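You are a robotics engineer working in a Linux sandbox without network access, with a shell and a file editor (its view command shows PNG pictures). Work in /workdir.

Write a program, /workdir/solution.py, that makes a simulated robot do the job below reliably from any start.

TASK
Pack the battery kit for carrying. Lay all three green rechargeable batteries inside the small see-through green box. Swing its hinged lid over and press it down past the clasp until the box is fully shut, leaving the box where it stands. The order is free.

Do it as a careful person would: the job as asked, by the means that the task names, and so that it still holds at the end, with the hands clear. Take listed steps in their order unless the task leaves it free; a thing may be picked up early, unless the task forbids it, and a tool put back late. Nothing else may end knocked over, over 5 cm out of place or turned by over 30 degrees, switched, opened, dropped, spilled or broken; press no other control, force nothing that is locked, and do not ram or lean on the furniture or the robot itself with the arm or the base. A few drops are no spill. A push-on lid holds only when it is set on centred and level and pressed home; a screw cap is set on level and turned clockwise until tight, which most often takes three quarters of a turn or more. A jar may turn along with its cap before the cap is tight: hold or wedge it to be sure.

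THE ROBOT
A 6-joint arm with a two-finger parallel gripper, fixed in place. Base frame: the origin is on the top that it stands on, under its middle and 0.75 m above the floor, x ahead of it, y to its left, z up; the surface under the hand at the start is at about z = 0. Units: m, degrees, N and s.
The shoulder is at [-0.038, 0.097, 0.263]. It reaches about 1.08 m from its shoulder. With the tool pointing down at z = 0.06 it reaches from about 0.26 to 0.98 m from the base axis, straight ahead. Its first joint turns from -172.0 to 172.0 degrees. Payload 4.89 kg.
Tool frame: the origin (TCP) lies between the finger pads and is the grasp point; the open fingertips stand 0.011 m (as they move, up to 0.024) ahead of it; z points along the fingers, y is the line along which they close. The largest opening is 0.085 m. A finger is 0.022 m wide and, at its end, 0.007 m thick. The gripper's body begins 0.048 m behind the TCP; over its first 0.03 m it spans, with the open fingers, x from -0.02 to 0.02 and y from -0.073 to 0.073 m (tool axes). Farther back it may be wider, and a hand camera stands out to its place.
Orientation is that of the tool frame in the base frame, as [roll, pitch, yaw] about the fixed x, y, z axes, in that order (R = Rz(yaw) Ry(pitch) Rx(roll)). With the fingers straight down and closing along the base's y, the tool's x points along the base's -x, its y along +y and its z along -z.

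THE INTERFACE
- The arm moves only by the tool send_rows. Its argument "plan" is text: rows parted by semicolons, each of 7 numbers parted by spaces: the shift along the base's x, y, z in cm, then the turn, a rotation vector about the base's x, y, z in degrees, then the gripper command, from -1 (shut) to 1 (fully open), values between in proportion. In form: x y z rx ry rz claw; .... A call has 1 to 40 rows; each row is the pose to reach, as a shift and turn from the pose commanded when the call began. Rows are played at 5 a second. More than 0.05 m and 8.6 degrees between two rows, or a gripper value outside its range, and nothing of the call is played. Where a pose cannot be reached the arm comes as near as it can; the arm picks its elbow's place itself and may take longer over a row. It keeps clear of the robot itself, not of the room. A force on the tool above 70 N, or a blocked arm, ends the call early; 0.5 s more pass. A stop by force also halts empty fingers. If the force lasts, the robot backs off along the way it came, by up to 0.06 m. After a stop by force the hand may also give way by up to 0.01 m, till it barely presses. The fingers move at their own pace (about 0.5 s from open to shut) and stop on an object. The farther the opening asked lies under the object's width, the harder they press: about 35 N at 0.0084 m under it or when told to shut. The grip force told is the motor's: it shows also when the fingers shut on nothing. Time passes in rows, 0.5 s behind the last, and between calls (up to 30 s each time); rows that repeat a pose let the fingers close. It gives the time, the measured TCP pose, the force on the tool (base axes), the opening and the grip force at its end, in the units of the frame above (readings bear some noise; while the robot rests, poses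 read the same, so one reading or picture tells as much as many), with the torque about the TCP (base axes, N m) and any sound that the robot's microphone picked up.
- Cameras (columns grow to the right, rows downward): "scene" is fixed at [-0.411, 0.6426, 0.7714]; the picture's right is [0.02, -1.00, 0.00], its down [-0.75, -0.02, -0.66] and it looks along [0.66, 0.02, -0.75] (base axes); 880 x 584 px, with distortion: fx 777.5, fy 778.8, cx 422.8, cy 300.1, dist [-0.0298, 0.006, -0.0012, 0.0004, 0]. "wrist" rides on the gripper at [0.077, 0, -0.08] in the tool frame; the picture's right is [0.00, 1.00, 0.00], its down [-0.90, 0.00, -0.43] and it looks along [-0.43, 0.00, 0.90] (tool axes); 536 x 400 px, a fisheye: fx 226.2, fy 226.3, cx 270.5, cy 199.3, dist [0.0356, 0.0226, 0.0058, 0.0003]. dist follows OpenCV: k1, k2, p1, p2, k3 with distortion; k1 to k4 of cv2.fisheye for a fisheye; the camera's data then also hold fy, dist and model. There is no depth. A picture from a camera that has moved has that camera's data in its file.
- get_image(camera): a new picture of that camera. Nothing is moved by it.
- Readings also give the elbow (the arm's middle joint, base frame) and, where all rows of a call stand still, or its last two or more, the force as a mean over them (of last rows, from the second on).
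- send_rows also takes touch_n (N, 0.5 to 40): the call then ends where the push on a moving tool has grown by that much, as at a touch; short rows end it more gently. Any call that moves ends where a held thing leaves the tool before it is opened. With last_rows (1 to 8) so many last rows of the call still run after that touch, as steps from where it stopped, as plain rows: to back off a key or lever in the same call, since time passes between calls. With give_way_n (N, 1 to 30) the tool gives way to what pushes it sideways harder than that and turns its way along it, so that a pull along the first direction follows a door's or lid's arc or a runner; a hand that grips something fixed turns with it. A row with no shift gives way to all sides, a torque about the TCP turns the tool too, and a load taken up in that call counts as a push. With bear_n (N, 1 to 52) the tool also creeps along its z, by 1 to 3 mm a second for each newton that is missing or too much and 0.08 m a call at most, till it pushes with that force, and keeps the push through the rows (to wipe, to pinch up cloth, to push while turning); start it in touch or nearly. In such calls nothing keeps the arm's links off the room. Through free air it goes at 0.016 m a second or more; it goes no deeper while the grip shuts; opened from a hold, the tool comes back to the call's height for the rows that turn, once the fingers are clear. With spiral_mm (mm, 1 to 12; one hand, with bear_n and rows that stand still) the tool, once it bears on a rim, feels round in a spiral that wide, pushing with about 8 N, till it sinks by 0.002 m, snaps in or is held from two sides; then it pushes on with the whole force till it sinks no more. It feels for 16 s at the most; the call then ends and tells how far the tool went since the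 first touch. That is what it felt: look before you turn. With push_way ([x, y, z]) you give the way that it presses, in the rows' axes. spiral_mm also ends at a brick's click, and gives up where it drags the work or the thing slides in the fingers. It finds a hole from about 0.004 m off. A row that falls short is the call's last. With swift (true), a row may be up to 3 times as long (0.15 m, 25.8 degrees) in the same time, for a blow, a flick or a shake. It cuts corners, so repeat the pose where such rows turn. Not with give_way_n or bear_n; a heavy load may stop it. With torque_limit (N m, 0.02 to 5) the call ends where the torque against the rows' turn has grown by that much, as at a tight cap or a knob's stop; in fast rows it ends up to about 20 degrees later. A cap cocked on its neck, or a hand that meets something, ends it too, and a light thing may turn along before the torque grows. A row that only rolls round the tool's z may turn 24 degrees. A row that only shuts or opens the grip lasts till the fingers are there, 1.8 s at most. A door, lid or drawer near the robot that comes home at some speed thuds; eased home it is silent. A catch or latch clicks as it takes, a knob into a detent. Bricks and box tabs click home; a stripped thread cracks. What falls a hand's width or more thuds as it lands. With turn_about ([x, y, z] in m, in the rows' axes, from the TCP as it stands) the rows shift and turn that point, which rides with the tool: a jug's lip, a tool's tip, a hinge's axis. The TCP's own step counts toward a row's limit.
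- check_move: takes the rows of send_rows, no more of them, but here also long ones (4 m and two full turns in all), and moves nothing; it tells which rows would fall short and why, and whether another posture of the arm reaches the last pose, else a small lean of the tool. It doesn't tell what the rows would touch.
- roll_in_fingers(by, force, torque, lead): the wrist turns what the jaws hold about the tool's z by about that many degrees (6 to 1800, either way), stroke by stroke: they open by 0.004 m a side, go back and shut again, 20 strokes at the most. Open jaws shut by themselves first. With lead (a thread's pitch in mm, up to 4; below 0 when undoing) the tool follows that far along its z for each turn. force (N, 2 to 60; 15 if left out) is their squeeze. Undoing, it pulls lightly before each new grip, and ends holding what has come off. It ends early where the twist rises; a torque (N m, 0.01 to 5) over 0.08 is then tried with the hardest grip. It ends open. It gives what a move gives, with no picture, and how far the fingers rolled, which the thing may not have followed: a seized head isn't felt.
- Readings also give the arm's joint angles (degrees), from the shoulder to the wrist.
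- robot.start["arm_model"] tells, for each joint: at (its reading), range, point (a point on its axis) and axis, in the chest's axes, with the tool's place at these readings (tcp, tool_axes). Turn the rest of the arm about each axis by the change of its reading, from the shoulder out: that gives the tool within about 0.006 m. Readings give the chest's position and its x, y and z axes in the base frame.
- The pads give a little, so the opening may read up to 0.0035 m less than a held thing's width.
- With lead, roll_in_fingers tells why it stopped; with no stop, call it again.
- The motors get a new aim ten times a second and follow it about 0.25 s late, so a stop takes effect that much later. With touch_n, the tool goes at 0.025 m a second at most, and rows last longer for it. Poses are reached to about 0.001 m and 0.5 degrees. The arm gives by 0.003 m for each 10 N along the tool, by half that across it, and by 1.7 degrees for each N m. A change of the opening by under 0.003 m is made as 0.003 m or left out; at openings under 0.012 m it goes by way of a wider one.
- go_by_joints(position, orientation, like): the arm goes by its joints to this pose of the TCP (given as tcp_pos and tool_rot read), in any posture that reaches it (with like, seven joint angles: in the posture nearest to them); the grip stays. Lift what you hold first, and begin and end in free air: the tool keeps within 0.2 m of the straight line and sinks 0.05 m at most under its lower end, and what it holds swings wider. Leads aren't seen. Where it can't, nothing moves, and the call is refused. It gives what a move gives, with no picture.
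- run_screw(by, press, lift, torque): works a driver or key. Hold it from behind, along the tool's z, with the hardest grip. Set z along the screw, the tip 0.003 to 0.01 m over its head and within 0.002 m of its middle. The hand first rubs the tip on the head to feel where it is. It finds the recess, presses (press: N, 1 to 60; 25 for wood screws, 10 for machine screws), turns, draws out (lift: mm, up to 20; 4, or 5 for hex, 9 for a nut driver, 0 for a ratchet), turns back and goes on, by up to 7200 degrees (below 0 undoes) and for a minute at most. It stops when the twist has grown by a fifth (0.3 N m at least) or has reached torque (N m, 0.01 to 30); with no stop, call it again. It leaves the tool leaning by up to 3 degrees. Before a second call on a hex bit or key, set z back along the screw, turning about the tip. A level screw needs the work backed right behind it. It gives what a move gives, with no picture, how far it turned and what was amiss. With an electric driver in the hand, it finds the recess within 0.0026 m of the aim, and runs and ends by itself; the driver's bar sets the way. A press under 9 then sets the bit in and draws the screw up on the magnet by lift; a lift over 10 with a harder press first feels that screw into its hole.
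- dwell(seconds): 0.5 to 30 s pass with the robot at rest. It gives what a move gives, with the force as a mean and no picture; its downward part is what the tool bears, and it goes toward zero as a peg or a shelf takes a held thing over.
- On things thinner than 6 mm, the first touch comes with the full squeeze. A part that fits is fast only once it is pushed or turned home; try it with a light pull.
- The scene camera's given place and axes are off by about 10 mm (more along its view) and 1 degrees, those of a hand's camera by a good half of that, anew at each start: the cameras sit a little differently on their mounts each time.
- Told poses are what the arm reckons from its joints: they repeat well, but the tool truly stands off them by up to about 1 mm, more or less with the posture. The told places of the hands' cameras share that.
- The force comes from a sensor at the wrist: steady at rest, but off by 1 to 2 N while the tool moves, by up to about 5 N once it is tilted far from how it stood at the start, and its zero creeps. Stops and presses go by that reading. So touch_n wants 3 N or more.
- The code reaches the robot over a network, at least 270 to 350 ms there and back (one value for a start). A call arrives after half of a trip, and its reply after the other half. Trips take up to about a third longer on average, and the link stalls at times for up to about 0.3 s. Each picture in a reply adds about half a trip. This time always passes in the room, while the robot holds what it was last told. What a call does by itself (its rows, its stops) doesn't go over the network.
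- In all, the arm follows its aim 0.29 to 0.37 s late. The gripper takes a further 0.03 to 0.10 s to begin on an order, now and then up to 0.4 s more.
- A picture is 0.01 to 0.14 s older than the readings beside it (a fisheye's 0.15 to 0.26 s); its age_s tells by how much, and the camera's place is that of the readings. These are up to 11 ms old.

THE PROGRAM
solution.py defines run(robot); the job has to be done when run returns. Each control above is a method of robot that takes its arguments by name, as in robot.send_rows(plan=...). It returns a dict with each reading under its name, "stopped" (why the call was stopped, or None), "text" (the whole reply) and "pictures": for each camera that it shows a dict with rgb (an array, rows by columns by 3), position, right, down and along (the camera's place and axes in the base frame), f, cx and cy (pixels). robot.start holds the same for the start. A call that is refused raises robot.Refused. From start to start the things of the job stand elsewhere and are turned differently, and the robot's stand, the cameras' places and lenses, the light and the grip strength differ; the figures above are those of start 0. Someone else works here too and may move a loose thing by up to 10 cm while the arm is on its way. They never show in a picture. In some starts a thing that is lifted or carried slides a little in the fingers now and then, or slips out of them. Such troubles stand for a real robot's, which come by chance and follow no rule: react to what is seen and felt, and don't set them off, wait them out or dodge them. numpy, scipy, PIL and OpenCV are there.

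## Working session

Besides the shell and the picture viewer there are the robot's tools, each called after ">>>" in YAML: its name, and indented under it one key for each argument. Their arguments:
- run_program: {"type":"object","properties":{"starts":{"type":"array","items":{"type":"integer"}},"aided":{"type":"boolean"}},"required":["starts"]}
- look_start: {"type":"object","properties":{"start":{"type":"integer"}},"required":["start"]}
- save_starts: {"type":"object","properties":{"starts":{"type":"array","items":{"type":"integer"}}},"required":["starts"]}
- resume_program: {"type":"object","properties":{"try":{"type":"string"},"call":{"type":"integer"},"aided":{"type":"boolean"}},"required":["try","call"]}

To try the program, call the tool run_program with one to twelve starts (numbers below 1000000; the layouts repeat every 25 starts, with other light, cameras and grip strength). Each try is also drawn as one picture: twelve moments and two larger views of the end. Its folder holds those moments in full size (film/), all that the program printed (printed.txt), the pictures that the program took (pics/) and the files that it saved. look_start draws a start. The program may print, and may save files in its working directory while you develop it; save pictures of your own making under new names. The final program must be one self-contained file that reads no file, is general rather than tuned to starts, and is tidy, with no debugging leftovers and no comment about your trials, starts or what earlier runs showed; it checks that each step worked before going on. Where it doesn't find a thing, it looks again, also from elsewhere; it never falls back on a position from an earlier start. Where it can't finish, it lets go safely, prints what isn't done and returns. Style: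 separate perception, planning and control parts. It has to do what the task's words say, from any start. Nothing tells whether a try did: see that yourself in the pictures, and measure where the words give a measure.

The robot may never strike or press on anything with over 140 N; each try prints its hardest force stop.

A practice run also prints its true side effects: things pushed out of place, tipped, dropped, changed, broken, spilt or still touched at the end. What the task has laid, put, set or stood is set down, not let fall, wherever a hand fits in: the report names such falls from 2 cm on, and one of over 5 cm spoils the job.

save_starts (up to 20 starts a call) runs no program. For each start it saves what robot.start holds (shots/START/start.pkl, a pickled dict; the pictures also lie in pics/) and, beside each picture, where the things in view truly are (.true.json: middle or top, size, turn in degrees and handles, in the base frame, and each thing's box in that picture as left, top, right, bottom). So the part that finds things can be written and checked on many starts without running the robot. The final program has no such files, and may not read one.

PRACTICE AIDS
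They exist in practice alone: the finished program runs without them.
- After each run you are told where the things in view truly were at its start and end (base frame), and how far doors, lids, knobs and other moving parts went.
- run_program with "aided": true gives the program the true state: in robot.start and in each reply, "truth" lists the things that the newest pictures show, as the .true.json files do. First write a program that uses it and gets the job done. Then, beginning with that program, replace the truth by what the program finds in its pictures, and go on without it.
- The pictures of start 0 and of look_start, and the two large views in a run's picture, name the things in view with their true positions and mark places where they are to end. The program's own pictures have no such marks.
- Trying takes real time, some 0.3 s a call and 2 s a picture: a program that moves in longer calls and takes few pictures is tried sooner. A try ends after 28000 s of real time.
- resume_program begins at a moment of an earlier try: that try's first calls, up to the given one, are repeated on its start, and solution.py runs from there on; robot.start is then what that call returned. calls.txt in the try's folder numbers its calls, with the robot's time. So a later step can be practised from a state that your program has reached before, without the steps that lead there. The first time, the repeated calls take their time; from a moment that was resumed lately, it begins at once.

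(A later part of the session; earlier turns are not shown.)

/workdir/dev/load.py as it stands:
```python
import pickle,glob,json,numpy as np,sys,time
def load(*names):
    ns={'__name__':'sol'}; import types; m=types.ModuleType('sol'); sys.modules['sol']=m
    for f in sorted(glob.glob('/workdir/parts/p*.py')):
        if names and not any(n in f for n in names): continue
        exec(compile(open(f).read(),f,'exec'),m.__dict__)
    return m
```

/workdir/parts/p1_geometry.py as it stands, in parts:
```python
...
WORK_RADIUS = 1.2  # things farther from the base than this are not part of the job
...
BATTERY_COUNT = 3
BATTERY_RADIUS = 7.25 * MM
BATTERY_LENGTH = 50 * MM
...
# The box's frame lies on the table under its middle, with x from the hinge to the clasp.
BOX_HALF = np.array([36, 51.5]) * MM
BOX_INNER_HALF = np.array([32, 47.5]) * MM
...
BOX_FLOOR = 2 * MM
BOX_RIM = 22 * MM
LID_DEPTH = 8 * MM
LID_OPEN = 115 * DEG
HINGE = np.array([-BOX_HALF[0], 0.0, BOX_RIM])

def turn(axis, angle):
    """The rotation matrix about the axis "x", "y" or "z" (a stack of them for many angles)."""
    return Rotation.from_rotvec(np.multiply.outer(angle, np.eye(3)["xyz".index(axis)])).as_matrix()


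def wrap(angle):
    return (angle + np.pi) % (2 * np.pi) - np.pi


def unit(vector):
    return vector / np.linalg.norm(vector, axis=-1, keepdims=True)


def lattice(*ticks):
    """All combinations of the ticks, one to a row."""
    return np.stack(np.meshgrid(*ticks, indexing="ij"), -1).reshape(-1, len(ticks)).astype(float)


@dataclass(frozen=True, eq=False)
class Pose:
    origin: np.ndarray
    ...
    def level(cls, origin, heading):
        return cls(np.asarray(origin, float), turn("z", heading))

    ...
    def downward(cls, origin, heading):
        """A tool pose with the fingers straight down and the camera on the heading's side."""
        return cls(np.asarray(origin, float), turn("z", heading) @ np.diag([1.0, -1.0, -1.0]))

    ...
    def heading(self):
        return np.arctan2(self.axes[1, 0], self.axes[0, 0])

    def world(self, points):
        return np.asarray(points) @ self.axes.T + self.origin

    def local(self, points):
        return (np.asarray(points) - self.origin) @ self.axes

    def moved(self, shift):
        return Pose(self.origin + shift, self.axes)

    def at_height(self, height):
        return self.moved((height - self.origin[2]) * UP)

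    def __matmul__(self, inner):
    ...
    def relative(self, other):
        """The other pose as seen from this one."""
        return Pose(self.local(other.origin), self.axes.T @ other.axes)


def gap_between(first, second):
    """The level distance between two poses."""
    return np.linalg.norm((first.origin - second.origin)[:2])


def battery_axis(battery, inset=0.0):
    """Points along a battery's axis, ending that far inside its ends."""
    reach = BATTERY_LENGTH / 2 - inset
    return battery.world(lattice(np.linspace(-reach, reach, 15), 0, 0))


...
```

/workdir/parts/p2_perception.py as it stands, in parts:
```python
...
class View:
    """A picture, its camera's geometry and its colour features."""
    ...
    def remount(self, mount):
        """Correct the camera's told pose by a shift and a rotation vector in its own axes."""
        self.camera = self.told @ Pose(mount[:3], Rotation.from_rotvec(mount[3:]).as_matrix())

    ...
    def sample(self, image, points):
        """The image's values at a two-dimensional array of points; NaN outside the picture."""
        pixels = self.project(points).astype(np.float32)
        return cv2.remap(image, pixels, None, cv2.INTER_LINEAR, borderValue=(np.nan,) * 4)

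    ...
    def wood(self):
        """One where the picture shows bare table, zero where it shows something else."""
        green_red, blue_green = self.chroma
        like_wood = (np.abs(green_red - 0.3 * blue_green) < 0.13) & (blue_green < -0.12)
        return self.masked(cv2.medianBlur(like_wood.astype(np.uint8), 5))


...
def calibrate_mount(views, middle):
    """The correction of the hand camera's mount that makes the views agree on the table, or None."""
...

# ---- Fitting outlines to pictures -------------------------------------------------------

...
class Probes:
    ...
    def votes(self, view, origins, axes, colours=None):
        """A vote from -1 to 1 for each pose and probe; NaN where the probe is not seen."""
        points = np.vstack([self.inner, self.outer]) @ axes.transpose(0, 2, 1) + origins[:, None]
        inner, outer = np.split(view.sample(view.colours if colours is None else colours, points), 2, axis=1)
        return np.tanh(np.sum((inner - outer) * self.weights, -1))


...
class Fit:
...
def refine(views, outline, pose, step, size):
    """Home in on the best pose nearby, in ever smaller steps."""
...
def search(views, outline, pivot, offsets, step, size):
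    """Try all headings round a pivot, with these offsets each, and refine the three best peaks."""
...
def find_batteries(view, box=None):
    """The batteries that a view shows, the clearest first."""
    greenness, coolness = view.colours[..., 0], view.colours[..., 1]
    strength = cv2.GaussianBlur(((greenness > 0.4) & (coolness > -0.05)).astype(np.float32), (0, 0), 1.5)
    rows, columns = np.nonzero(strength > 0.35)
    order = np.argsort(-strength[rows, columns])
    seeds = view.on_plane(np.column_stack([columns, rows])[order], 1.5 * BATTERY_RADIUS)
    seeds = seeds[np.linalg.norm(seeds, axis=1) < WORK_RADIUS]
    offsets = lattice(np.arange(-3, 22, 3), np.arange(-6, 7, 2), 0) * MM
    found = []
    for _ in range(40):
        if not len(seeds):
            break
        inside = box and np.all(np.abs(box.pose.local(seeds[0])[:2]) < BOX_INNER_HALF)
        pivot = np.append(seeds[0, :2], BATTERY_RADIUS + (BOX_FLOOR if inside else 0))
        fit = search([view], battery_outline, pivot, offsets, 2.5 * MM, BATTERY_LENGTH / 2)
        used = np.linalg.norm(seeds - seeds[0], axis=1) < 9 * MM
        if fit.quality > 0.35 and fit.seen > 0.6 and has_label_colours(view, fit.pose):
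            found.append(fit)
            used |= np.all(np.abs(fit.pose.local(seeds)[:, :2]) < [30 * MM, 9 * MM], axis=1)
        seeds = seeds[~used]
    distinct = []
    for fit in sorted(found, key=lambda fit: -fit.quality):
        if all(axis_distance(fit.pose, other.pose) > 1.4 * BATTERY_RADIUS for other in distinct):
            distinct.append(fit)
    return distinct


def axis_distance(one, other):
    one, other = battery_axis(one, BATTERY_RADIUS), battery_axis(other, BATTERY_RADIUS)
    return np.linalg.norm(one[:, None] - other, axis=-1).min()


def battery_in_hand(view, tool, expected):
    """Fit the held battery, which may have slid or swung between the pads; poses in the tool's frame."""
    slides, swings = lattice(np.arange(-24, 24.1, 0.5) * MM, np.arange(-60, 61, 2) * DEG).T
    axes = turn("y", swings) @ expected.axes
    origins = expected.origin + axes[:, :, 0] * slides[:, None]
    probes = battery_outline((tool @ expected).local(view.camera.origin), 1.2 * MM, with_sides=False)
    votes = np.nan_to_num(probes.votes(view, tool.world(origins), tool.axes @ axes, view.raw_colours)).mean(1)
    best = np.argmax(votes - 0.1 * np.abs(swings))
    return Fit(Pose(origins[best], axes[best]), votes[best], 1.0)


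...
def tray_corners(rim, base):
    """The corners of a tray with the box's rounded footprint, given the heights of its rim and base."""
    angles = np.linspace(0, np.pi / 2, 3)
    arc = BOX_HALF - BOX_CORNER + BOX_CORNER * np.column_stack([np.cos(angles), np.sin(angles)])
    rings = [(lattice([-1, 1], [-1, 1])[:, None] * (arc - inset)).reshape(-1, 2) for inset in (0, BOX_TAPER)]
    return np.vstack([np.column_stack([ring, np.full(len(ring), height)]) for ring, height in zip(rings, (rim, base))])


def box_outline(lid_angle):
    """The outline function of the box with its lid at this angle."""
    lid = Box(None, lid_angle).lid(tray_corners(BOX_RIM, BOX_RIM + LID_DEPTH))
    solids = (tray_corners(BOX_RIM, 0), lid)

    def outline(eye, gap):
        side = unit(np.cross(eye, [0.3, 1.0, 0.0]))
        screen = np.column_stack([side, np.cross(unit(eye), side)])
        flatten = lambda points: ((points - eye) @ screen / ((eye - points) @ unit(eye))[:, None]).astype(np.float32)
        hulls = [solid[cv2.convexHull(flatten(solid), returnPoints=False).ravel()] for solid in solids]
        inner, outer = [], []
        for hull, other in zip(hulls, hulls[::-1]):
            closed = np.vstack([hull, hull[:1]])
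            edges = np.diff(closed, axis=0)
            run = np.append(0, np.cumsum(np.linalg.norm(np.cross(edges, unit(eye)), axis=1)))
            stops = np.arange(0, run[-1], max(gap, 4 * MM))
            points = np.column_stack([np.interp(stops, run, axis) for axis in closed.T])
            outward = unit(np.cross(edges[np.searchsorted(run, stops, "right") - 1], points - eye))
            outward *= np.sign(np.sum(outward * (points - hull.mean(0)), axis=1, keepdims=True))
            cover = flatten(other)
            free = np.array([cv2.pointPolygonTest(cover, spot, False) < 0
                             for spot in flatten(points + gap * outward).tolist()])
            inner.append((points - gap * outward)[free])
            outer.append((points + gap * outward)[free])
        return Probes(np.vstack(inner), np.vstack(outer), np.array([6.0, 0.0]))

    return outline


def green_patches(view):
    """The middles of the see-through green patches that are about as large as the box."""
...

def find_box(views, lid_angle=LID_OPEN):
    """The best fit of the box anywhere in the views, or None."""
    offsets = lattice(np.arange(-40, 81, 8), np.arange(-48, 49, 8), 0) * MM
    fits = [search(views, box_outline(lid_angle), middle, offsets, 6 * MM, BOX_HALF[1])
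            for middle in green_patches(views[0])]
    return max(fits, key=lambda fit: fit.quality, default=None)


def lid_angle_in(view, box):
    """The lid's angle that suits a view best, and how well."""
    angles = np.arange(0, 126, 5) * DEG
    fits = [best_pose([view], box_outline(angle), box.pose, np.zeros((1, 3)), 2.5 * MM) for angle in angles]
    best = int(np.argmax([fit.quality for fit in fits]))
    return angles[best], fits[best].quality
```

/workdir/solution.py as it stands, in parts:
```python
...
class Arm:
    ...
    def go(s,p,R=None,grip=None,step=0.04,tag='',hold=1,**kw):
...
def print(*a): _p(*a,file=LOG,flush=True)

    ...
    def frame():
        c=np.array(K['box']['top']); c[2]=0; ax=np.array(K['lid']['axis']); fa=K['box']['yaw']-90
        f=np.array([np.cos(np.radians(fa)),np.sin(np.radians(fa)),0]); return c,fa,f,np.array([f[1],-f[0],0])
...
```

```bash
cd /workdir; python - <<'EOF'
p='parts/p1_geometry.py'; s=open(p).read()
s=s.replace("BOX_HALF = np.array([36, 51.5]) * MM","BOX_HALF = np.array([36.5, 51.5]) * MM").replace("BOX_RIM = 22 * MM","BOX_RIM = 22.5 * MM").replace("LID_DEPTH = 8 * MM","LID_DEPTH = 8.5 * MM")
s=s.replace("HINGE = np.array([-BOX_HALF[0], 0.0, BOX_RIM])","HINGE = np.array([-36, 0, 22.5]) * MM")
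a=s.index("@dataclass(frozen=True, eq=False)\nclass Box")
s=s[:a]+'''def swung(points, lid_angle):
    """Where points of the shut lid lie when it is open by this angle, in the box's frame."""
    return (np.asarray(points) - HINGE) @ turn("y", -lid_angle).T + HINGE


@dataclass(frozen=True, eq=False)
class Box:
    pose: Pose
    lid_angle: float = LID_OPEN

    def covers(self, point):
        """Whether the point lies over the box's floor."""
        return bool(np.all(np.abs(self.pose.local(point)[:2]) < BOX_INNER_HALF))

    def holds(self, battery):
        """Whether the whole battery lies within the walls."""
        return all(self.covers(point) for point in battery_axis(battery, 5 * MM))
'''
s=s.replace('''def gap_between(first, second):
    """The level distance between two poses."""
    return np.linalg.norm((first.origin - second.origin)[:2])
''','''def level_distance(one, other):
    return np.linalg.norm((one - other)[..., :2], axis=-1)


def bearing(point):
    return np.arctan2(point[1], point[0])
''')
s=s.replace("return np.arctan2(self.axes[1, 0], self.axes[0, 0])","return bearing(self.axes[:, 0])")
s=s.replace('''    def at_height(self, height):
        return self.moved((height - self.origin[2]) * UP)
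''','''    def turned(self, axis, angle):
        """The pose turned about one of its own axes."""
        return Pose(self.origin, self.axes @ turn(axis, angle))

    def at_height(self, height):
        return self.moved((height - self.origin[2]) * UP)

    def backed_to(self, height):
        """A tool pose moved along its fingers' line to this height."""
        return self.moved(self.axes[:, 2] * (height - self.origin[2]) / self.axes[2, 2])
''')
open(p,'w').write(s)
p='parts/p2_perception.py'; s=open(p).read()
s=s.replace("lid = Box(None, lid_angle).lid(tray_corners(BOX_RIM, BOX_RIM + LID_DEPTH))\n    solids = (tray_corners(BOX_RIM, 0), lid)","solids = (tray_corners(BOX_RIM, 0), swung(tray_corners(BOX_RIM, BOX_RIM + LID_DEPTH), lid_angle))")
s=s.replace("inside = box and np.all(np.abs(box.pose.local(seeds[0])[:2]) < BOX_INNER_HALF)","inside = box is not None and box.covers(seeds[0])")
s=s.replace("if fit.quality > 0.35 and fit.seen","if fit.quality > (0.35 if inside else 0.45) and fit.seen")
s=s.replace('''    distinct = []
    for fit in sorted(found, key=lambda fit: -fit.quality):
        if all(axis_distance(fit.pose, other.pose) > 1.4 * BATTERY_RADIUS for other in distinct):
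            distinct.append(fit)
    return distinct
''','''    return distinct([fit.pose for fit in sorted(found, key=lambda fit: -fit.quality)])
''')
s=s.replace('''def axis_distance(one, other):
    one, other = battery_axis(one, BATTERY_RADIUS), battery_axis(other, BATTERY_RADIUS)
    return np.linalg.norm(one[:, None] - other, axis=-1).min()
''','''def distinct(batteries):
    """The batteries without those that overlap an earlier one."""
    kept = []
    for battery in batteries:
        axis = battery_axis(battery, BATTERY_RADIUS)[:, None]
        if all(level_distance(axis, battery_axis(other, BATTERY_RADIUS)).min() > 1.4 * BATTERY_RADIUS for other in kept):
            kept.append(battery)
    return kept
''')
s=s.replace('''    """The batteries that a view shows, the clearest first."""''','''    """The poses of the batteries that a view shows, the clearest first."""''')
s=s.replace('''def battery_in_hand(view, tool, expected):
    """Fit the held battery, which may have slid or swung between the pads; poses in the tool's frame."""''','''def battery_in_hand(view, tool, expected):
    """The held battery, which may have slid or swung between the pads, or None; in the tool's frame."""''')
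s=s.replace("    return Fit(Pose(origins[best], axes[best]), votes[best], 1.0)\n","    return Pose(origins[best], axes[best]) if votes[best] > 0.45 else None\n")
s=s.replace("like_wood = (np.abs(green_red - 0.3 * blue_green) < 0.13) & (blue_green < -0.12)","like_wood = (np.abs(green_red - 0.3 * blue_green) < 0.14) & (green_red + blue_green < -0.1)")
a=s.index("def find_box")
s=s[:a]+'''def find_box(views, lid_angle=LID_OPEN):
    """The box, wherever the first view shows it, fitted to all the views; or None."""
    offsets = lattice(np.arange(-40, 81, 8), np.arange(-48, 49, 8), 0) * MM
    fits = [search(views, box_outline(lid_angle), middle, offsets, 6 * MM, BOX_HALF[1])
            for middle in green_patches(views[0])]
    best = max(fits, key=lambda fit: fit.merit, default=None)
    return Box(best.pose, lid_angle) if best and best.quality > 0.55 and best.seen > 0.3 else None


def track_box(view, box):
    """The box, if it still stands about where it stood, with its lid's angle checked; or None."""
    def fit_with(angle):
        return refine([view], box_outline(angle), box.pose, 3 * MM, BOX_HALF[1])

    angle, fit = box.lid_angle, fit_with(box.lid_angle)
    if fit.quality < 0.62:
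        trials = [(other, fit_with(other)) for other in np.arange(0, LID_OPEN + DEG, 5 * DEG)]
        other, other_fit = max(trials, key=lambda trial: trial[1].merit)
        if other_fit.quality > fit.quality + 0.1:
            angle, fit = other, other_fit
    return Box(fit.pose, angle) if fit.quality > 0.55 and fit.seen > 0.3 else None


# ---- Free space -------------------------------------------------------------------------

def crowding(views, points):
    """For each point: 0 if some view sees bare table through it, 1 if none does, 0.5 if none shows it."""
    wood = np.array([view.sample(view.wood, points[None])[0] for view in views])
    return 1 - np.nan_to_num(np.fmax.reduce(wood), nan=0.5)
'''
open(p,'w').write(s)
EOF
cat > parts/p3_planning.py <<'EOF'


# ======================================================================================
# Planning
# ======================================================================================

TRAVEL_HEIGHT = 0.16  # of the TCP; the fingers then pass over everything on the table
FULL_OPENING = 85 * MM
RELEASE_PLAY = 3.4 * MM  # how much wider than the battery the fingers open inside the box


class Kinematics:
    """The arm's reach, from the model that comes with the start."""

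    def __init__(self, start):
        model = start["arm_model"]
        chest = Pose(np.array(start["chest position"]), np.array(start["chest axes"]).T)
        real = np.linalg.norm(model["axis"], axis=1) > 0
        self.points = chest.world(model["point"])[real]
        self.axes = unit(np.array(model["axis"])[real] @ chest.axes.T)
        self.home_joints = np.radians(model["at"])[real]
        self.home = tool_pose(start)
        margins = np.array([3, 3, 15, 5, 5, 5])
        low, high = np.array(model["range"])[real].T
        self.limits = np.radians([low + margins, high - np.minimum(margins, 5)])

    def forward(self, joints):
        pose = self.home
        turns = Rotation.from_rotvec(self.axes * (joints - self.home_joints)[:, None]).as_matrix()
        for point, rotation in zip(self.points[::-1], turns[::-1]):
            pose = Pose(point - rotation @ point, rotation) @ pose
        return pose

    def joints_for(self, pose):
        """The joint angles for a tool pose in the start's posture, or None if it is out of reach."""
        def misfit(joints):
            reached = self.forward(joints)
            return np.append(reached.origin - pose.origin, 0.2 * (reached.axes - pose.axes))

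        sweep = wrap(bearing(pose.origin - self.points[0]) - bearing(self.home.origin - self.points[0]))
        seed = self.home_joints.copy()
        seed[0] += sweep
        seed[-1] += sweep - (pose.heading - self.home.heading)
        joints = least_squares(misfit, seed, method="lm", max_nfev=200).x
        joints[[0, -1]] = wrap(joints[[0, -1]])
        within = np.all((self.limits[0] < joints) & (joints < self.limits[1]))
        return joints if within and np.linalg.norm(misfit(joints)) < MM else None

    def reaches(self, *poses):
        return all(self.joints_for(pose) is not None for pose in poses)


def tool_pose(reading):
    return Pose(np.array(reading["tcp_pos"], float),
                Rotation.from_euler("xyz", reading["tool_rot"], degrees=True).as_matrix())


def straight_path(start, goal, step):
    """Poses on the straight line from start to goal, at most a step and 7 degrees apart."""
    swing = Rotation.from_matrix(goal.axes @ start.axes.T).as_rotvec()
    shift = goal.origin - start.origin
    count = int(max(np.linalg.norm(shift) / step, np.linalg.norm(swing) / (7 * DEG))) + 1
    return [Pose(start.origin + share * shift, Rotation.from_rotvec(share * swing).as_matrix() @ start.axes)
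            for share in np.arange(1, count + 1) / count]


def swinging_path(start, goal, pivot, spin):
    """Poses on an arc round the arm's first joint; the tool turns the way round that is nearest to spin."""
    spin += wrap(goal.heading - start.heading - spin)
    lean = Rotation.from_matrix(turn("z", -spin) @ goal.axes @ start.axes.T).as_rotvec()
    sweep = wrap(bearing(goal.origin - pivot) - bearing(start.origin - pivot))
    first, last = start.origin - pivot, turn("z", -sweep) @ (goal.origin - pivot)
    length = np.hypot(np.linalg.norm(last - first), sweep * max(np.hypot(*first[:2]), np.hypot(*last[:2])))
    count = int(max(length / 0.04, (abs(spin) + np.linalg.norm(lean)) / (7.5 * DEG))) + 1
    return [Pose(pivot + turn("z", share * sweep) @ (first + share * (last - first)),
                 turn("z", share * spin) @ Rotation.from_rotvec(share * lean).as_matrix() @ start.axes)
            for share in np.arange(1, count + 1) / count]


# ---- Where to look from -----------------------------------------------------------------

def calibration_poses(point):
    """Poses round a point that differ in heading and height."""
    poses = [(Pose.downward([*point[:2], height], bearing(point) + np.pi + twist * DEG), ahead)
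             for twist, height, ahead in ((0, 0.25, -0.02), (70, 0.24, 0.05), (0, 0.15, -0.02), (-70, 0.18, 0.03))]
    return [pose.moved(ahead * pose.axes[:, 0]) for pose, ahead in poses]


def survey_pose(point, twist=0.0):
    """A pose that shows a point's surroundings, keeping the hand on the robot's side of it."""
    radius = np.hypot(*point[:2])
    lean = np.interp(radius, [0.4, 0.6, 0.95, WORK_RADIUS], [0, 15, 15, 35]) * DEG
    pose = Pose.downward([*point[:2], TRAVEL_HEIGHT + 0.01], bearing(point) + np.pi + twist)
    pose = pose.turned("y", -lean) if radius > 0.4 else pose.moved(-0.02 * pose.axes[:, 0])
    return pose.moved(-0.25 * np.tan(lean) * unit(pose.axes[:, 2] * [1, 1, 0] + 1e-9))


def box_view_pose(box, heading, aside=0.0):
    """A pose with the camera over the box's middle, from where the lid shows as well."""
    pose = Pose.downward(box.pose.world([-0.01, aside, TRAVEL_HEIGHT - 0.01]), heading)
    return pose.moved(-0.077 * pose.axes[:, 0])


# ---- The room that the hand needs -------------------------------------------------------

def fingertip(opening):
    """How far the fingertips stand ahead of the TCP; they swing back as they open."""
    link = 57 * MM
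    return 23.7 * MM - link + np.sqrt(link ** 2 - (opening / 2 - 7 * MM) ** 2)


def hand_blocks(opening):
    """Rows of (least x, most x, half width in y, most z) in the tool's frame, from the pads up."""
    side, tip = opening / 2 / MM, fingertip(opening) / MM
    return MM * np.array([[-11, 11, side + 7.5, tip],
                          [-11, 11, side + 12.5, tip - 6.5],
                          [-11, 11, side + 15, tip - 14],
                          [-20, 20, side + 25, tip - 35],
                          [-15, 15, side + 34, tip - 41],
                          [-15, 15, side + 44, tip - 54],
                          [-20, 20, 73, -48],
                          [-56, 42, 45, -78],
                          [55, 102, 45, -78]])


def hand_corners(opening):
    """The blocks' leading corners in the tool's frame, four to a block."""
    return np.vstack([lattice([back, front], [-half, half], ahead) for back, front, half, ahead in hand_blocks(opening)])


def obstacle_balls(box, batteries=()):
    """Rows of (x, y, z, radius) that cover the box, its lid and some batteries."""
    def ring(half):
        spots = lattice(np.linspace(-1, 1, 15), np.linspace(-1, 1, 21))
        return spots[np.abs(spots).max(1) == 1] * half

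    walls = [np.column_stack([spots, np.full(len(spots), height)])
             for spots in (ring(BOX_HALF), ring(BOX_INNER_HALF)) for height in np.linspace(BOX_FLOOR, BOX_RIM, 4)]
    lid = lattice(*(np.linspace(-half, half, 15) for half in BOX_HALF), [BOX_RIM, BOX_RIM + LID_DEPTH])
    clasp = lattice(BOX_HALF[0] + MM, np.linspace(-20, 20, 9) * MM, BOX_RIM - 8 * MM)
    shell = box.pose.world(np.vstack(walls + [swung(np.vstack([lid, clasp]), box.lid_angle)]))
    parts = [(shell, 0.0)] + [(battery_axis(battery, 4 * MM), BATTERY_RADIUS) for battery in batteries]
    return np.vstack([np.column_stack([points, np.full(len(points), radius)]) for points, radius in parts])


def clearance(tool, opening, balls):
    """The least distance between the obstacles and the hand as it comes to this pose along its fingers."""
    x, y, z = tool.local(balls[:, :3]).T[..., None]
    back, front, half, ahead = hand_blocks(opening).T
    gaps = np.maximum([np.maximum(back - x, x - front), np.abs(y) - half, z - ahead], 0)
    return np.min(np.linalg.norm(gaps, axis=0) - balls[:, 3:])


# ---- Grasps -----------------------------------------------------------------------------

@dataclass
class Grasp:
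    tool: Pose
    opening: float  # on the way in
    width: float  # of the battery between the pads
    cost: float


def grasp_choices(battery):
    """Ways to take a battery, across its middle or by its ends, the plainest first."""
    pitches = np.array([0, -5, 5, -10, 10, -20, 20, -28, 28, -36, 36, -44, 44]) * DEG
    across = itertools.product([0, np.pi], pitches, np.array([0, -5, 5, -10, 10]) * DEG,
                               np.array([0, -4, 4, -8, 8, -13, 13]) * MM, [2 * BATTERY_RADIUS], [10 * MM, 6 * MM])
    by_ends = itertools.product([-np.pi / 2, np.pi / 2], pitches, [0], [0], [BATTERY_LENGTH], [9 * MM])
    twist, pitch, roll, offset, width, play = np.array([*across, *by_ends]).T
    costs = (0.03 * np.abs(pitch) / DEG + 1.5 * (np.abs(pitch) > 12 * DEG) + (roll / (10 * DEG)) ** 2
             + (offset / (14 * MM)) ** 2 + 0.4 * (play < 8 * MM) + 2.0 * (width == BATTERY_LENGTH)
             + 0.15 * (1 + np.cos(battery.heading + twist - bearing(battery.origin))))
    for index in np.argsort(costs, kind="stable"):
        opening = width[index] + play[index]
        axes = Pose.downward(battery.origin, battery.heading + twist[index]).turned("x", roll[index]).turned("y", pitch[index]).axes
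        # The battery meets the pads near their lowest corner, which stays just clear of the ground.
        contact = np.array([np.clip(pitch[index] * 15 * MM, -7 * MM, 7 * MM) * -1, 0, fingertip(width[index])])
        tips = hand_corners(opening)[:4] * [1, 1, 0] + [0, 0, contact[2]]
        dip = -np.min((tips - contact) @ axes[2])
        contact[2] -= (BATTERY_RADIUS - 1.8 * MM - dip) / -axes[2, 2]
        tool = Pose(battery.world([offset[index], 0, 0]) - axes @ contact, axes)
        if fingertip(width[index]) - contact[2] > 1.5 * MM:
            yield Grasp(tool, opening, width[index], costs[index])


def plan_grasp(battery, balls, views, kinematics, blocked=()):
    """The best grasp that is in reach, clear of the obstacles and unlike the blocked ones; or None."""
    best = None
    for grasp in grasp_choices(battery):
        if best and grasp.cost >= best.cost:
            break
        room = clearance(grasp.tool, grasp.opening, balls)
        corners = grasp.tool.world(hand_corners(grasp.opening))
        if room < 1.5 * MM or corners[12:, 2].min() < 20 * MM:
            continue
        if any(np.linalg.norm(corners - other.world(hand_corners(grasp.opening)), axis=1).mean() < 12 * MM
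               for other in blocked):
            continue
        cost = grasp.cost + 0.5 * max(6 - room / MM, 0) + 3 * crowding(views, corners[4:]).mean()
        if (not best or cost < best.cost) and kinematics.reaches(grasp.tool, grasp.tool.backed_to(TRAVEL_HEIGHT)):
            best = replace(grasp, cost=cost)
    return best


def swing_in_hand(held):
    """The angle by which a held battery is tipped between the pads."""
    return np.arcsin(held.axes[2, 0] * np.sign(held.axes[0, 0]))


def carrying_pose(point, heading, held):
    """The tool pose that has the held battery lie level at a point."""
    axes = Pose.downward(point, heading).turned("y", np.clip(swing_in_hand(held), -45 * DEG, 45 * DEG)).axes
    return Pose(point - axes @ held.origin, axes)


def plan_resting_place(near, box, others, views):
    """A patch of bare table to lay a battery on, away from the box and the other batteries."""
    ticks = np.arange(-0.3, 0.31, 0.03)
    spots = near * [1, 1, 0] + lattice(ticks, ticks, 0)
    radii = np.hypot(spots[:, 0], spots[:, 1])
    spots = spots[(radii > 0.42) & (radii < 0.85) & (level_distance(spots, box.pose.origin) > 0.16)]
    patch = lattice(*[np.linspace(-0.06, 0.06, 7)] * 2, 0.015)
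    costs = [10 * crowding(views, spot + patch).mean() + level_distance(spot, near)
             + sum(level_distance(spot, other) < 0.09 for other in others) for spot in spots]
    return spots[np.argmin(costs)] + BATTERY_RADIUS * UP


# ---- Work in the box --------------------------------------------------------------------
# The batteries lie side by side across the box; places are given along the hinge (its y).

def spacings(box, inside, places):
    """How far each place lies from the nearest battery, and how many lie on either side of it."""
    spans = np.array([box.pose.local(battery_axis(battery, BATTERY_RADIUS))[:, 1] for battery in inside])
    above = np.sum(spans.mean(1) > places[:, None], axis=1)
    return np.abs(spans.ravel() - places[:, None]).min(1), len(inside) - above, above


def lies_across(box, battery):
    return abs(np.sin(battery.heading - box.pose.heading)) < np.sin(40 * DEG)


def farthest_push(count, reach):
    """How far something that reaches so far aside can push a row of batteries towards a wall."""
    return BOX_INNER_HALF[1] - 2 * BATTERY_RADIUS * count - reach


def plan_berth(box, inside):
    """Where the next battery goes in and where it is then laid; None if there is no room.

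    The fingers need room on both sides, so the second battery pushes the first to the wall
    and leaves the other half of the box to the third.
    """
    if not inside:
        return 18 * MM, 18 * MM
    reach = 22 * MM  # from a held battery's axis to the outside of a finger
    places = np.arange(-19.5, 19.6, 0.5) * MM
    spacing, below, above = spacings(box, inside, places)
    fits = (places <= farthest_push(above, reach)) & (-places <= farthest_push(below, reach))
    merit = np.where(fits, np.minimum(spacing, 33 * MM) - 0.1 * np.abs(places), 0)
    best = np.argmax(merit)
    if merit[best] < 19 * MM:
        return None
    if len(inside) + 1 == BATTERY_COUNT:
        return places[best], places[best]
    if not lies_across(box, inside[0]):
        return None
    return places[best], farthest_push(1, reach) * (1 if above[best] else -1)


def plan_sweep(box, inside):
    """Places for the shut fingers that push the batteries to the end walls, the way in first."""
    reach = 15 * MM
    places = np.arange(-28, 29) * MM
    spacing, below, above = spacings(box, inside, places)
    best = np.argmax(np.minimum(spacing, 22 * MM) - 0.05 * np.abs(places))
    stops = [side * farthest_push(count, reach) for side, count in ((1, above[best]), (-1, below[best])) if count]
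    return [places[best]] + stops


def lid_path(box, heading):
    """Tool poses that bring the shut fingers behind the lid and swing it down to just above the clasp."""
    angles = np.arange(min(95 * DEG, box.lid_angle + 20 * DEG), 14 * DEG, -2.5 * DEG)
    contact = HINGE + [66 * MM, 0, 6.5 * MM]
    arc = [swung(contact, angle) + [-11 * MM, 0, 23.5 * MM] for angle in angles]
    behind = [[x, 0, 0.1] for x in np.arange(-0.097, -0.064, 0.004)] if box.lid_angle > 75 * DEG else []
    return [Pose.downward(box.pose.world(point), heading) for point in behind + arc]
EOF
cat > parts/p4_control.py <<'EOF'


# ======================================================================================
# Control
# ======================================================================================

class Setback(Exception):
    """A step did not work; the job can go on from a fresh look."""


class Arm:
    """Moves of the tool and the fingers, each checked against the readings."""

    ROWS_PER_CALL = 20  # keeps a call's turn under half a circle

    def __init__(self, robot):
        self.robot = robot
        self.reading = robot.start
        self.kinematics = Kinematics(robot.start)
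        self.opening = FULL_OPENING

    @property
    def pose(self):
        return tool_pose(self.reading)

    @property
    def width(self):
        return self.reading["gripper_width"]

    @property
    def holding(self):
        return self.opening == 0 and self.width > BATTERY_RADIUS

    def _play(self, poses, **guards):
        """Play the poses as rows; tell whether they ran to their end."""
        claw = 2 * self.opening / FULL_OPENING - 1
        for first in range(0, len(poses), self.ROWS_PER_CALL):
            start, was_holding = self.pose, self.holding
            rows = [[*(pose.origin - start.origin) * 100,
                     *Rotation.from_matrix(pose.axes @ start.axes.T).as_rotvec(degrees=True), claw]
                    for pose in poses[first:first + self.ROWS_PER_CALL]]
            plan = "; ".join(" ".join(f"{number:.3f}" for number in row) for row in rows)
            self.reading = self.robot.send_rows(plan=plan, **guards)
            if was_holding and (not self.holding or "left the" in (self.reading["stopped"] or "")):
                raise Setback("the battery slipped out of the fingers")
            if self.reading["stopped"]:
                return False
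        return True

    def follow(self, poses):
        if not self._play(poses + poses[-1:]):
            raise Setback(f"a move was stopped ({self.reading['stopped']})")
        if np.linalg.norm(self.pose.origin - poses[-1].origin) > 6 * MM:
            raise Setback("a move fell short")

    def move(self, goal, step=0.03):
        self.follow(straight_path(self.pose, goal, step))

    def feel_to(self, goal, force, step=5 * MM):
        """Go slowly towards the goal until the tool touches something; tell whether it did."""
        return not self._play(straight_path(self.pose, goal, step) + [goal], touch_n=force)

    def rise(self, height=TRAVEL_HEIGHT):
        """Back out along the fingers, slowly at first."""
        start = self.pose
        if start.origin[2] < height - 5 * MM:
            clear = start.backed_to(min(max(start.origin[2], 0.055), height))
            self.follow(straight_path(start, clear, 7 * MM) + straight_path(clear, start.backed_to(height), 0.03))

    def travel(self, goal):
        """Go to a pose in free air, turning the wrist the way that its joint's range allows."""
        self.rise(min(goal.origin[2], TRAVEL_HEIGHT - 0.01))
        joints = self.kinematics.joints_for(goal)
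        if joints is None:
            raise Setback("a pose is out of reach")
        now = np.radians(self.reading["joint angles"])
        spin = (joints[0] - now[0]) - (joints[-1] - now[-1])
        self.follow(swinging_path(self.pose, goal, self.kinematics.points[0], spin))

    def set_opening(self, opening):
        if opening != self.opening:
            self.opening = opening
            self._play([self.pose] * 3)

    def wait(self, seconds):
        self.reading = self.robot.dwell(seconds=seconds)


class Cameras:
    """Pictures as views, with the hand camera's mount corrected."""

    def __init__(self, robot):
        self.robot = robot
        self.mount = np.zeros(6)
        self.recent = []

    def scene(self):
        return View(self.robot.get_image(camera="scene")["pictures"]["scene"])

    def wrist(self):
        view = View(self.robot.get_image(camera="wrist")["pictures"]["wrist"], self.mount)
        self.recent = self.recent[-5:] + [view]
        return view

    def calibrate(self, views, middle):
        """Find the mount from views of the table round a point; tell whether that worked."""
        mount = calibrate_mount(views, middle)
        if mount is not None:
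            self.mount = mount
        for view in views:
            view.remount(self.mount)
        return mount is not None
EOF
cat > parts/p5_task.py <<'EOF'


# ======================================================================================
# Task
# ======================================================================================

class CannotFinish(Exception):
    """Nothing is left to try."""


class Packer:
    """Looks into the box, takes the step that is due, and looks again until the box is packed."""

    MOST_STEPS = 40

    def __init__(self, robot):
        self.robot = robot
        self.arm = Arm(robot)
        self.cameras = Cameras(robot)
        self.box = None
        self.box_heading = None  # of the tool while it works at the box
        self.inside = []  # the batteries in the box
        self.leads = []  # places where a loose battery may lie
        self.blocked = []  # tool poses that met something on the way in
        self.held = None  # the battery in the fingers, in the tool's frame
        self.lid_shut = False
        self.searches = None

    def pack(self):
        self.begin()
        for _ in range(self.MOST_STEPS):
            try:
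                if self.step():
                    return
            except (Setback, self.robot.Refused) as setback:
                print(f"Trying again: {setback}.")
                self.recover()
        raise CannotFinish("too many steps failed")

    def step(self):
        """Take the next step; tell whether the job is done."""
        self.inspect_box()
        if self.held:
            self.lay_in_box()
        elif self.lid_shut:
            return True
        elif len(self.inside) >= BATTERY_COUNT:
            self.shut_lid()
        elif plan_berth(self.box, self.inside) is None:
            self.make_room()
        else:
            self.fetch_battery()
        return False

    def recover(self):
        self.arm.wait(1.5)
        if self.held and not self.arm.holding:
            self.held = None
            self.leads.insert(0, self.arm.pose.origin * [1, 1, 0])
        try:
            self.arm.rise()
        except Setback as setback:
            print(f"Backing out: {setback}.")

    # ---- Finding things ----

    def table_tour(self):
        """Points whose surveys cover the table in reach, nearest to the start first."""
        home = self.arm.kinematics.home.origin
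        middle = self.box.pose.origin if self.box else home
        points = [radius * turn("z", bearing(middle) + angle)[:, 0]
                  for radius in (0.42, 0.66, 0.9) for angle in np.arange(-2, 3) * 0.22 / radius]
        return sorted(points, key=lambda point: level_distance(point, middle))

    def box_sightings(self):
        """Views that may show the box, from ever more places."""
        if self.box:
            self.arm.travel(calibration_poses(self.box.pose.origin)[0])
            yield self.cameras.wrist()
        yield self.cameras.scene()
        self.arm.travel(self.arm.kinematics.home)
        yield self.cameras.scene()
        for point in self.table_tour():
            self.arm.travel(survey_pose(point))
            yield self.cameras.wrist()

    def locate_box(self, first_views=()):
        lid_angle = self.box.lid_angle if self.box else LID_OPEN
        for view in itertools.chain(first_views, self.box_sightings()):
            box = find_box([view], lid_angle)
            if box:
                self.box = box
                return
        raise CannotFinish("the green box was not found")

    def begin(self):
        """Find the box and the batteries roughly, and calibrate the hand camera over the box."""
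        scene = View(self.robot.start["pictures"]["scene"])
        self.locate_box([scene])
        self.leads = [battery.origin for battery in find_batteries(scene)]
        views = []
        for shift in (0.0, 0.06):
            middle = self.box.pose.origin - shift * unit(self.box.pose.origin)
            for pose in calibration_poses(middle):
                self.arm.travel(pose)
                views.append(self.cameras.wrist())
            if self.cameras.calibrate(views, middle):
                break
        else:
            print("The hand camera could not be calibrated; going on with its given place.")
        self.locate_box(views[::-1])

    def look_into_box(self, aside=0.0):
        """Look at the box from above, following it if it has been moved; give the view."""
        for _ in range(4):
            headings = (self.box.pose.heading, self.box.pose.heading + np.pi)
            self.box_heading = next((heading for heading in headings if self.arm.kinematics.reaches(
                box_view_pose(self.box, heading), Pose.downward(self.box.pose.origin, heading))), None)
            if self.box_heading is None:
                raise CannotFinish("the box is out of reach")
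            self.arm.travel(box_view_pose(self.box, self.box_heading, aside))
            view = self.cameras.wrist()
            box = track_box(view, self.box)
            if box:
                self.box_heading += box.pose.heading - self.box.pose.heading
                self.box = box
                return view
            self.locate_box([view])
        raise Setback("the box could not be made out from above")

    def inspect_box(self):
        """Update the box and what lies in and around it; look from the sides if a battery seems missing."""
        expected, seen = len(self.inside), []
        for aside in (0.0, 0.045, -0.045):
            view = self.look_into_box(aside)
            if self.lid_shut:
                self.lid_shut = self.box.lid_angle < 20 * DEG
                return
            seen = distinct(seen + find_batteries(view, self.box))
            self.inside = [battery for battery in seen if self.box.holds(battery)]
            if len(self.inside) >= expected:
                break
        self.note_leads(battery.origin for battery in seen if not self.box.holds(battery))

    def note_leads(self, points):
        for point in points:
            if not self.box.covers(point) and all(level_distance(point, lead) > 0.045 for lead in self.leads):
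                self.leads.append(point)

    def battery_searches(self):
        """Lists of new leads, from ever more places."""
        yield [battery.origin for battery in find_batteries(self.cameras.scene())]
        self.arm.travel(self.arm.kinematics.home)
        yield [battery.origin for battery in find_batteries(self.cameras.scene())]
        for point in self.table_tour():
            yield [point]

    def loose_in_view(self):
        """The batteries outside the box in a new picture."""
        view = self.cameras.wrist()
        return [battery for battery in find_batteries(view, self.box) if not self.box.holds(battery)]

    def survey(self, lead):
        """The loose batteries around a lead, the nearest first."""
        for twist in (0.0, 50 * DEG):
            if self.arm.kinematics.reaches(survey_pose(lead, twist)):
                self.arm.travel(survey_pose(lead, twist))
                loose = sorted(self.loose_in_view(), key=lambda battery: level_distance(battery.origin, lead))
                if loose:
                    return loose
        return []

    # ---- Handling batteries ----

    def fetch_battery(self):
        searches = self.battery_searches()
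        while True:
            while not self.leads:
                points = next(searches, None)
                if points is None:
                    raise CannotFinish("a battery was not found")
                self.note_leads(points)
            loose = self.survey(self.leads.pop(0))
            if loose:
                return self.pick_up(loose[0], loose[1:])

    def pick_up(self, battery, neighbours):
        """Hover over a battery until a new picture confirms the plan, then take it."""
        try:
            for attempt in range(4):
                balls = obstacle_balls(self.box, neighbours)
                grasp = plan_grasp(battery, balls, self.cameras.recent, self.arm.kinematics, self.blocked)
                if grasp is None:
                    raise Setback("a battery offers no way to take it")
                hover = grasp.tool.backed_to(TRAVEL_HEIGHT)
                if attempt and level_distance(hover.origin, self.arm.pose.origin) < 0.03:
                    return self.take(battery, grasp)
                self.arm.travel(hover)
                seen = find_batteries(self.cameras.wrist(), self.box)
                seen.sort(key=lambda other: level_distance(other.origin, battery.origin))
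                if not seen or level_distance(seen[0].origin, battery.origin) > 0.02:
                    raise Setback("a battery is no longer where it lay")
                battery, neighbours = seen[0], distinct(seen + neighbours)[1:]
            raise Setback("a battery would not lie still")
        except Setback:
            if not self.held:
                self.leads.append(battery.origin)
            raise

    def take(self, battery, grasp):
        self.arm.set_opening(grasp.opening)
        self.arm.travel(grasp.tool.backed_to(TRAVEL_HEIGHT))
        self.arm.move(grasp.tool.backed_to(0.09))
        if self.arm.feel_to(grasp.tool, 6) and np.linalg.norm(self.arm.pose.origin - grasp.tool.origin) > 2.5 * MM:
            self.blocked.append(grasp.tool)
            raise Setback("the hand met something on its way to a battery")
        self.arm.set_opening(0)
        if abs(self.arm.width - grasp.width) > 4 * MM:
            self.arm.set_opening(max(grasp.opening, self.arm.width + 6 * MM))
            raise Setback("the fingers did not close on the battery")
        self.held = self.arm.pose.relative(battery)
        self.inside = [other for other in self.inside if level_distance(other.origin, battery.origin) > BATTERY_RADIUS]
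        self.arm.rise()
        if grasp.width == BATTERY_LENGTH or abs(swing_in_hand(self.held)) > 12 * DEG:
            self.set_aside()

    def set_down(self, pose, play):
        """Lower the held battery until it touches, at about this pose, and let it go."""
        touched = self.arm.feel_to(pose.moved(-5 * MM * UP), 3.5, 3 * MM)
        if not touched or self.arm.pose.origin[2] > pose.origin[2] + 4.5 * MM:
            raise Setback("the battery did not come down where it should")
        self.release(play)

    def release(self, play):
        self.arm.set_opening(self.arm.width + play)
        self.held = None
        self.arm.rise()

    def set_aside(self):
        """Lay the held battery on bare table, to take it afresh."""
        self.arm.rise()
        here = self.arm.pose
        spot = plan_resting_place(here.origin, self.box, self.leads, self.cameras.recent)
        poses = [carrying_pose(spot, heading, self.held) for heading in (here.heading, bearing(spot) + np.pi)]
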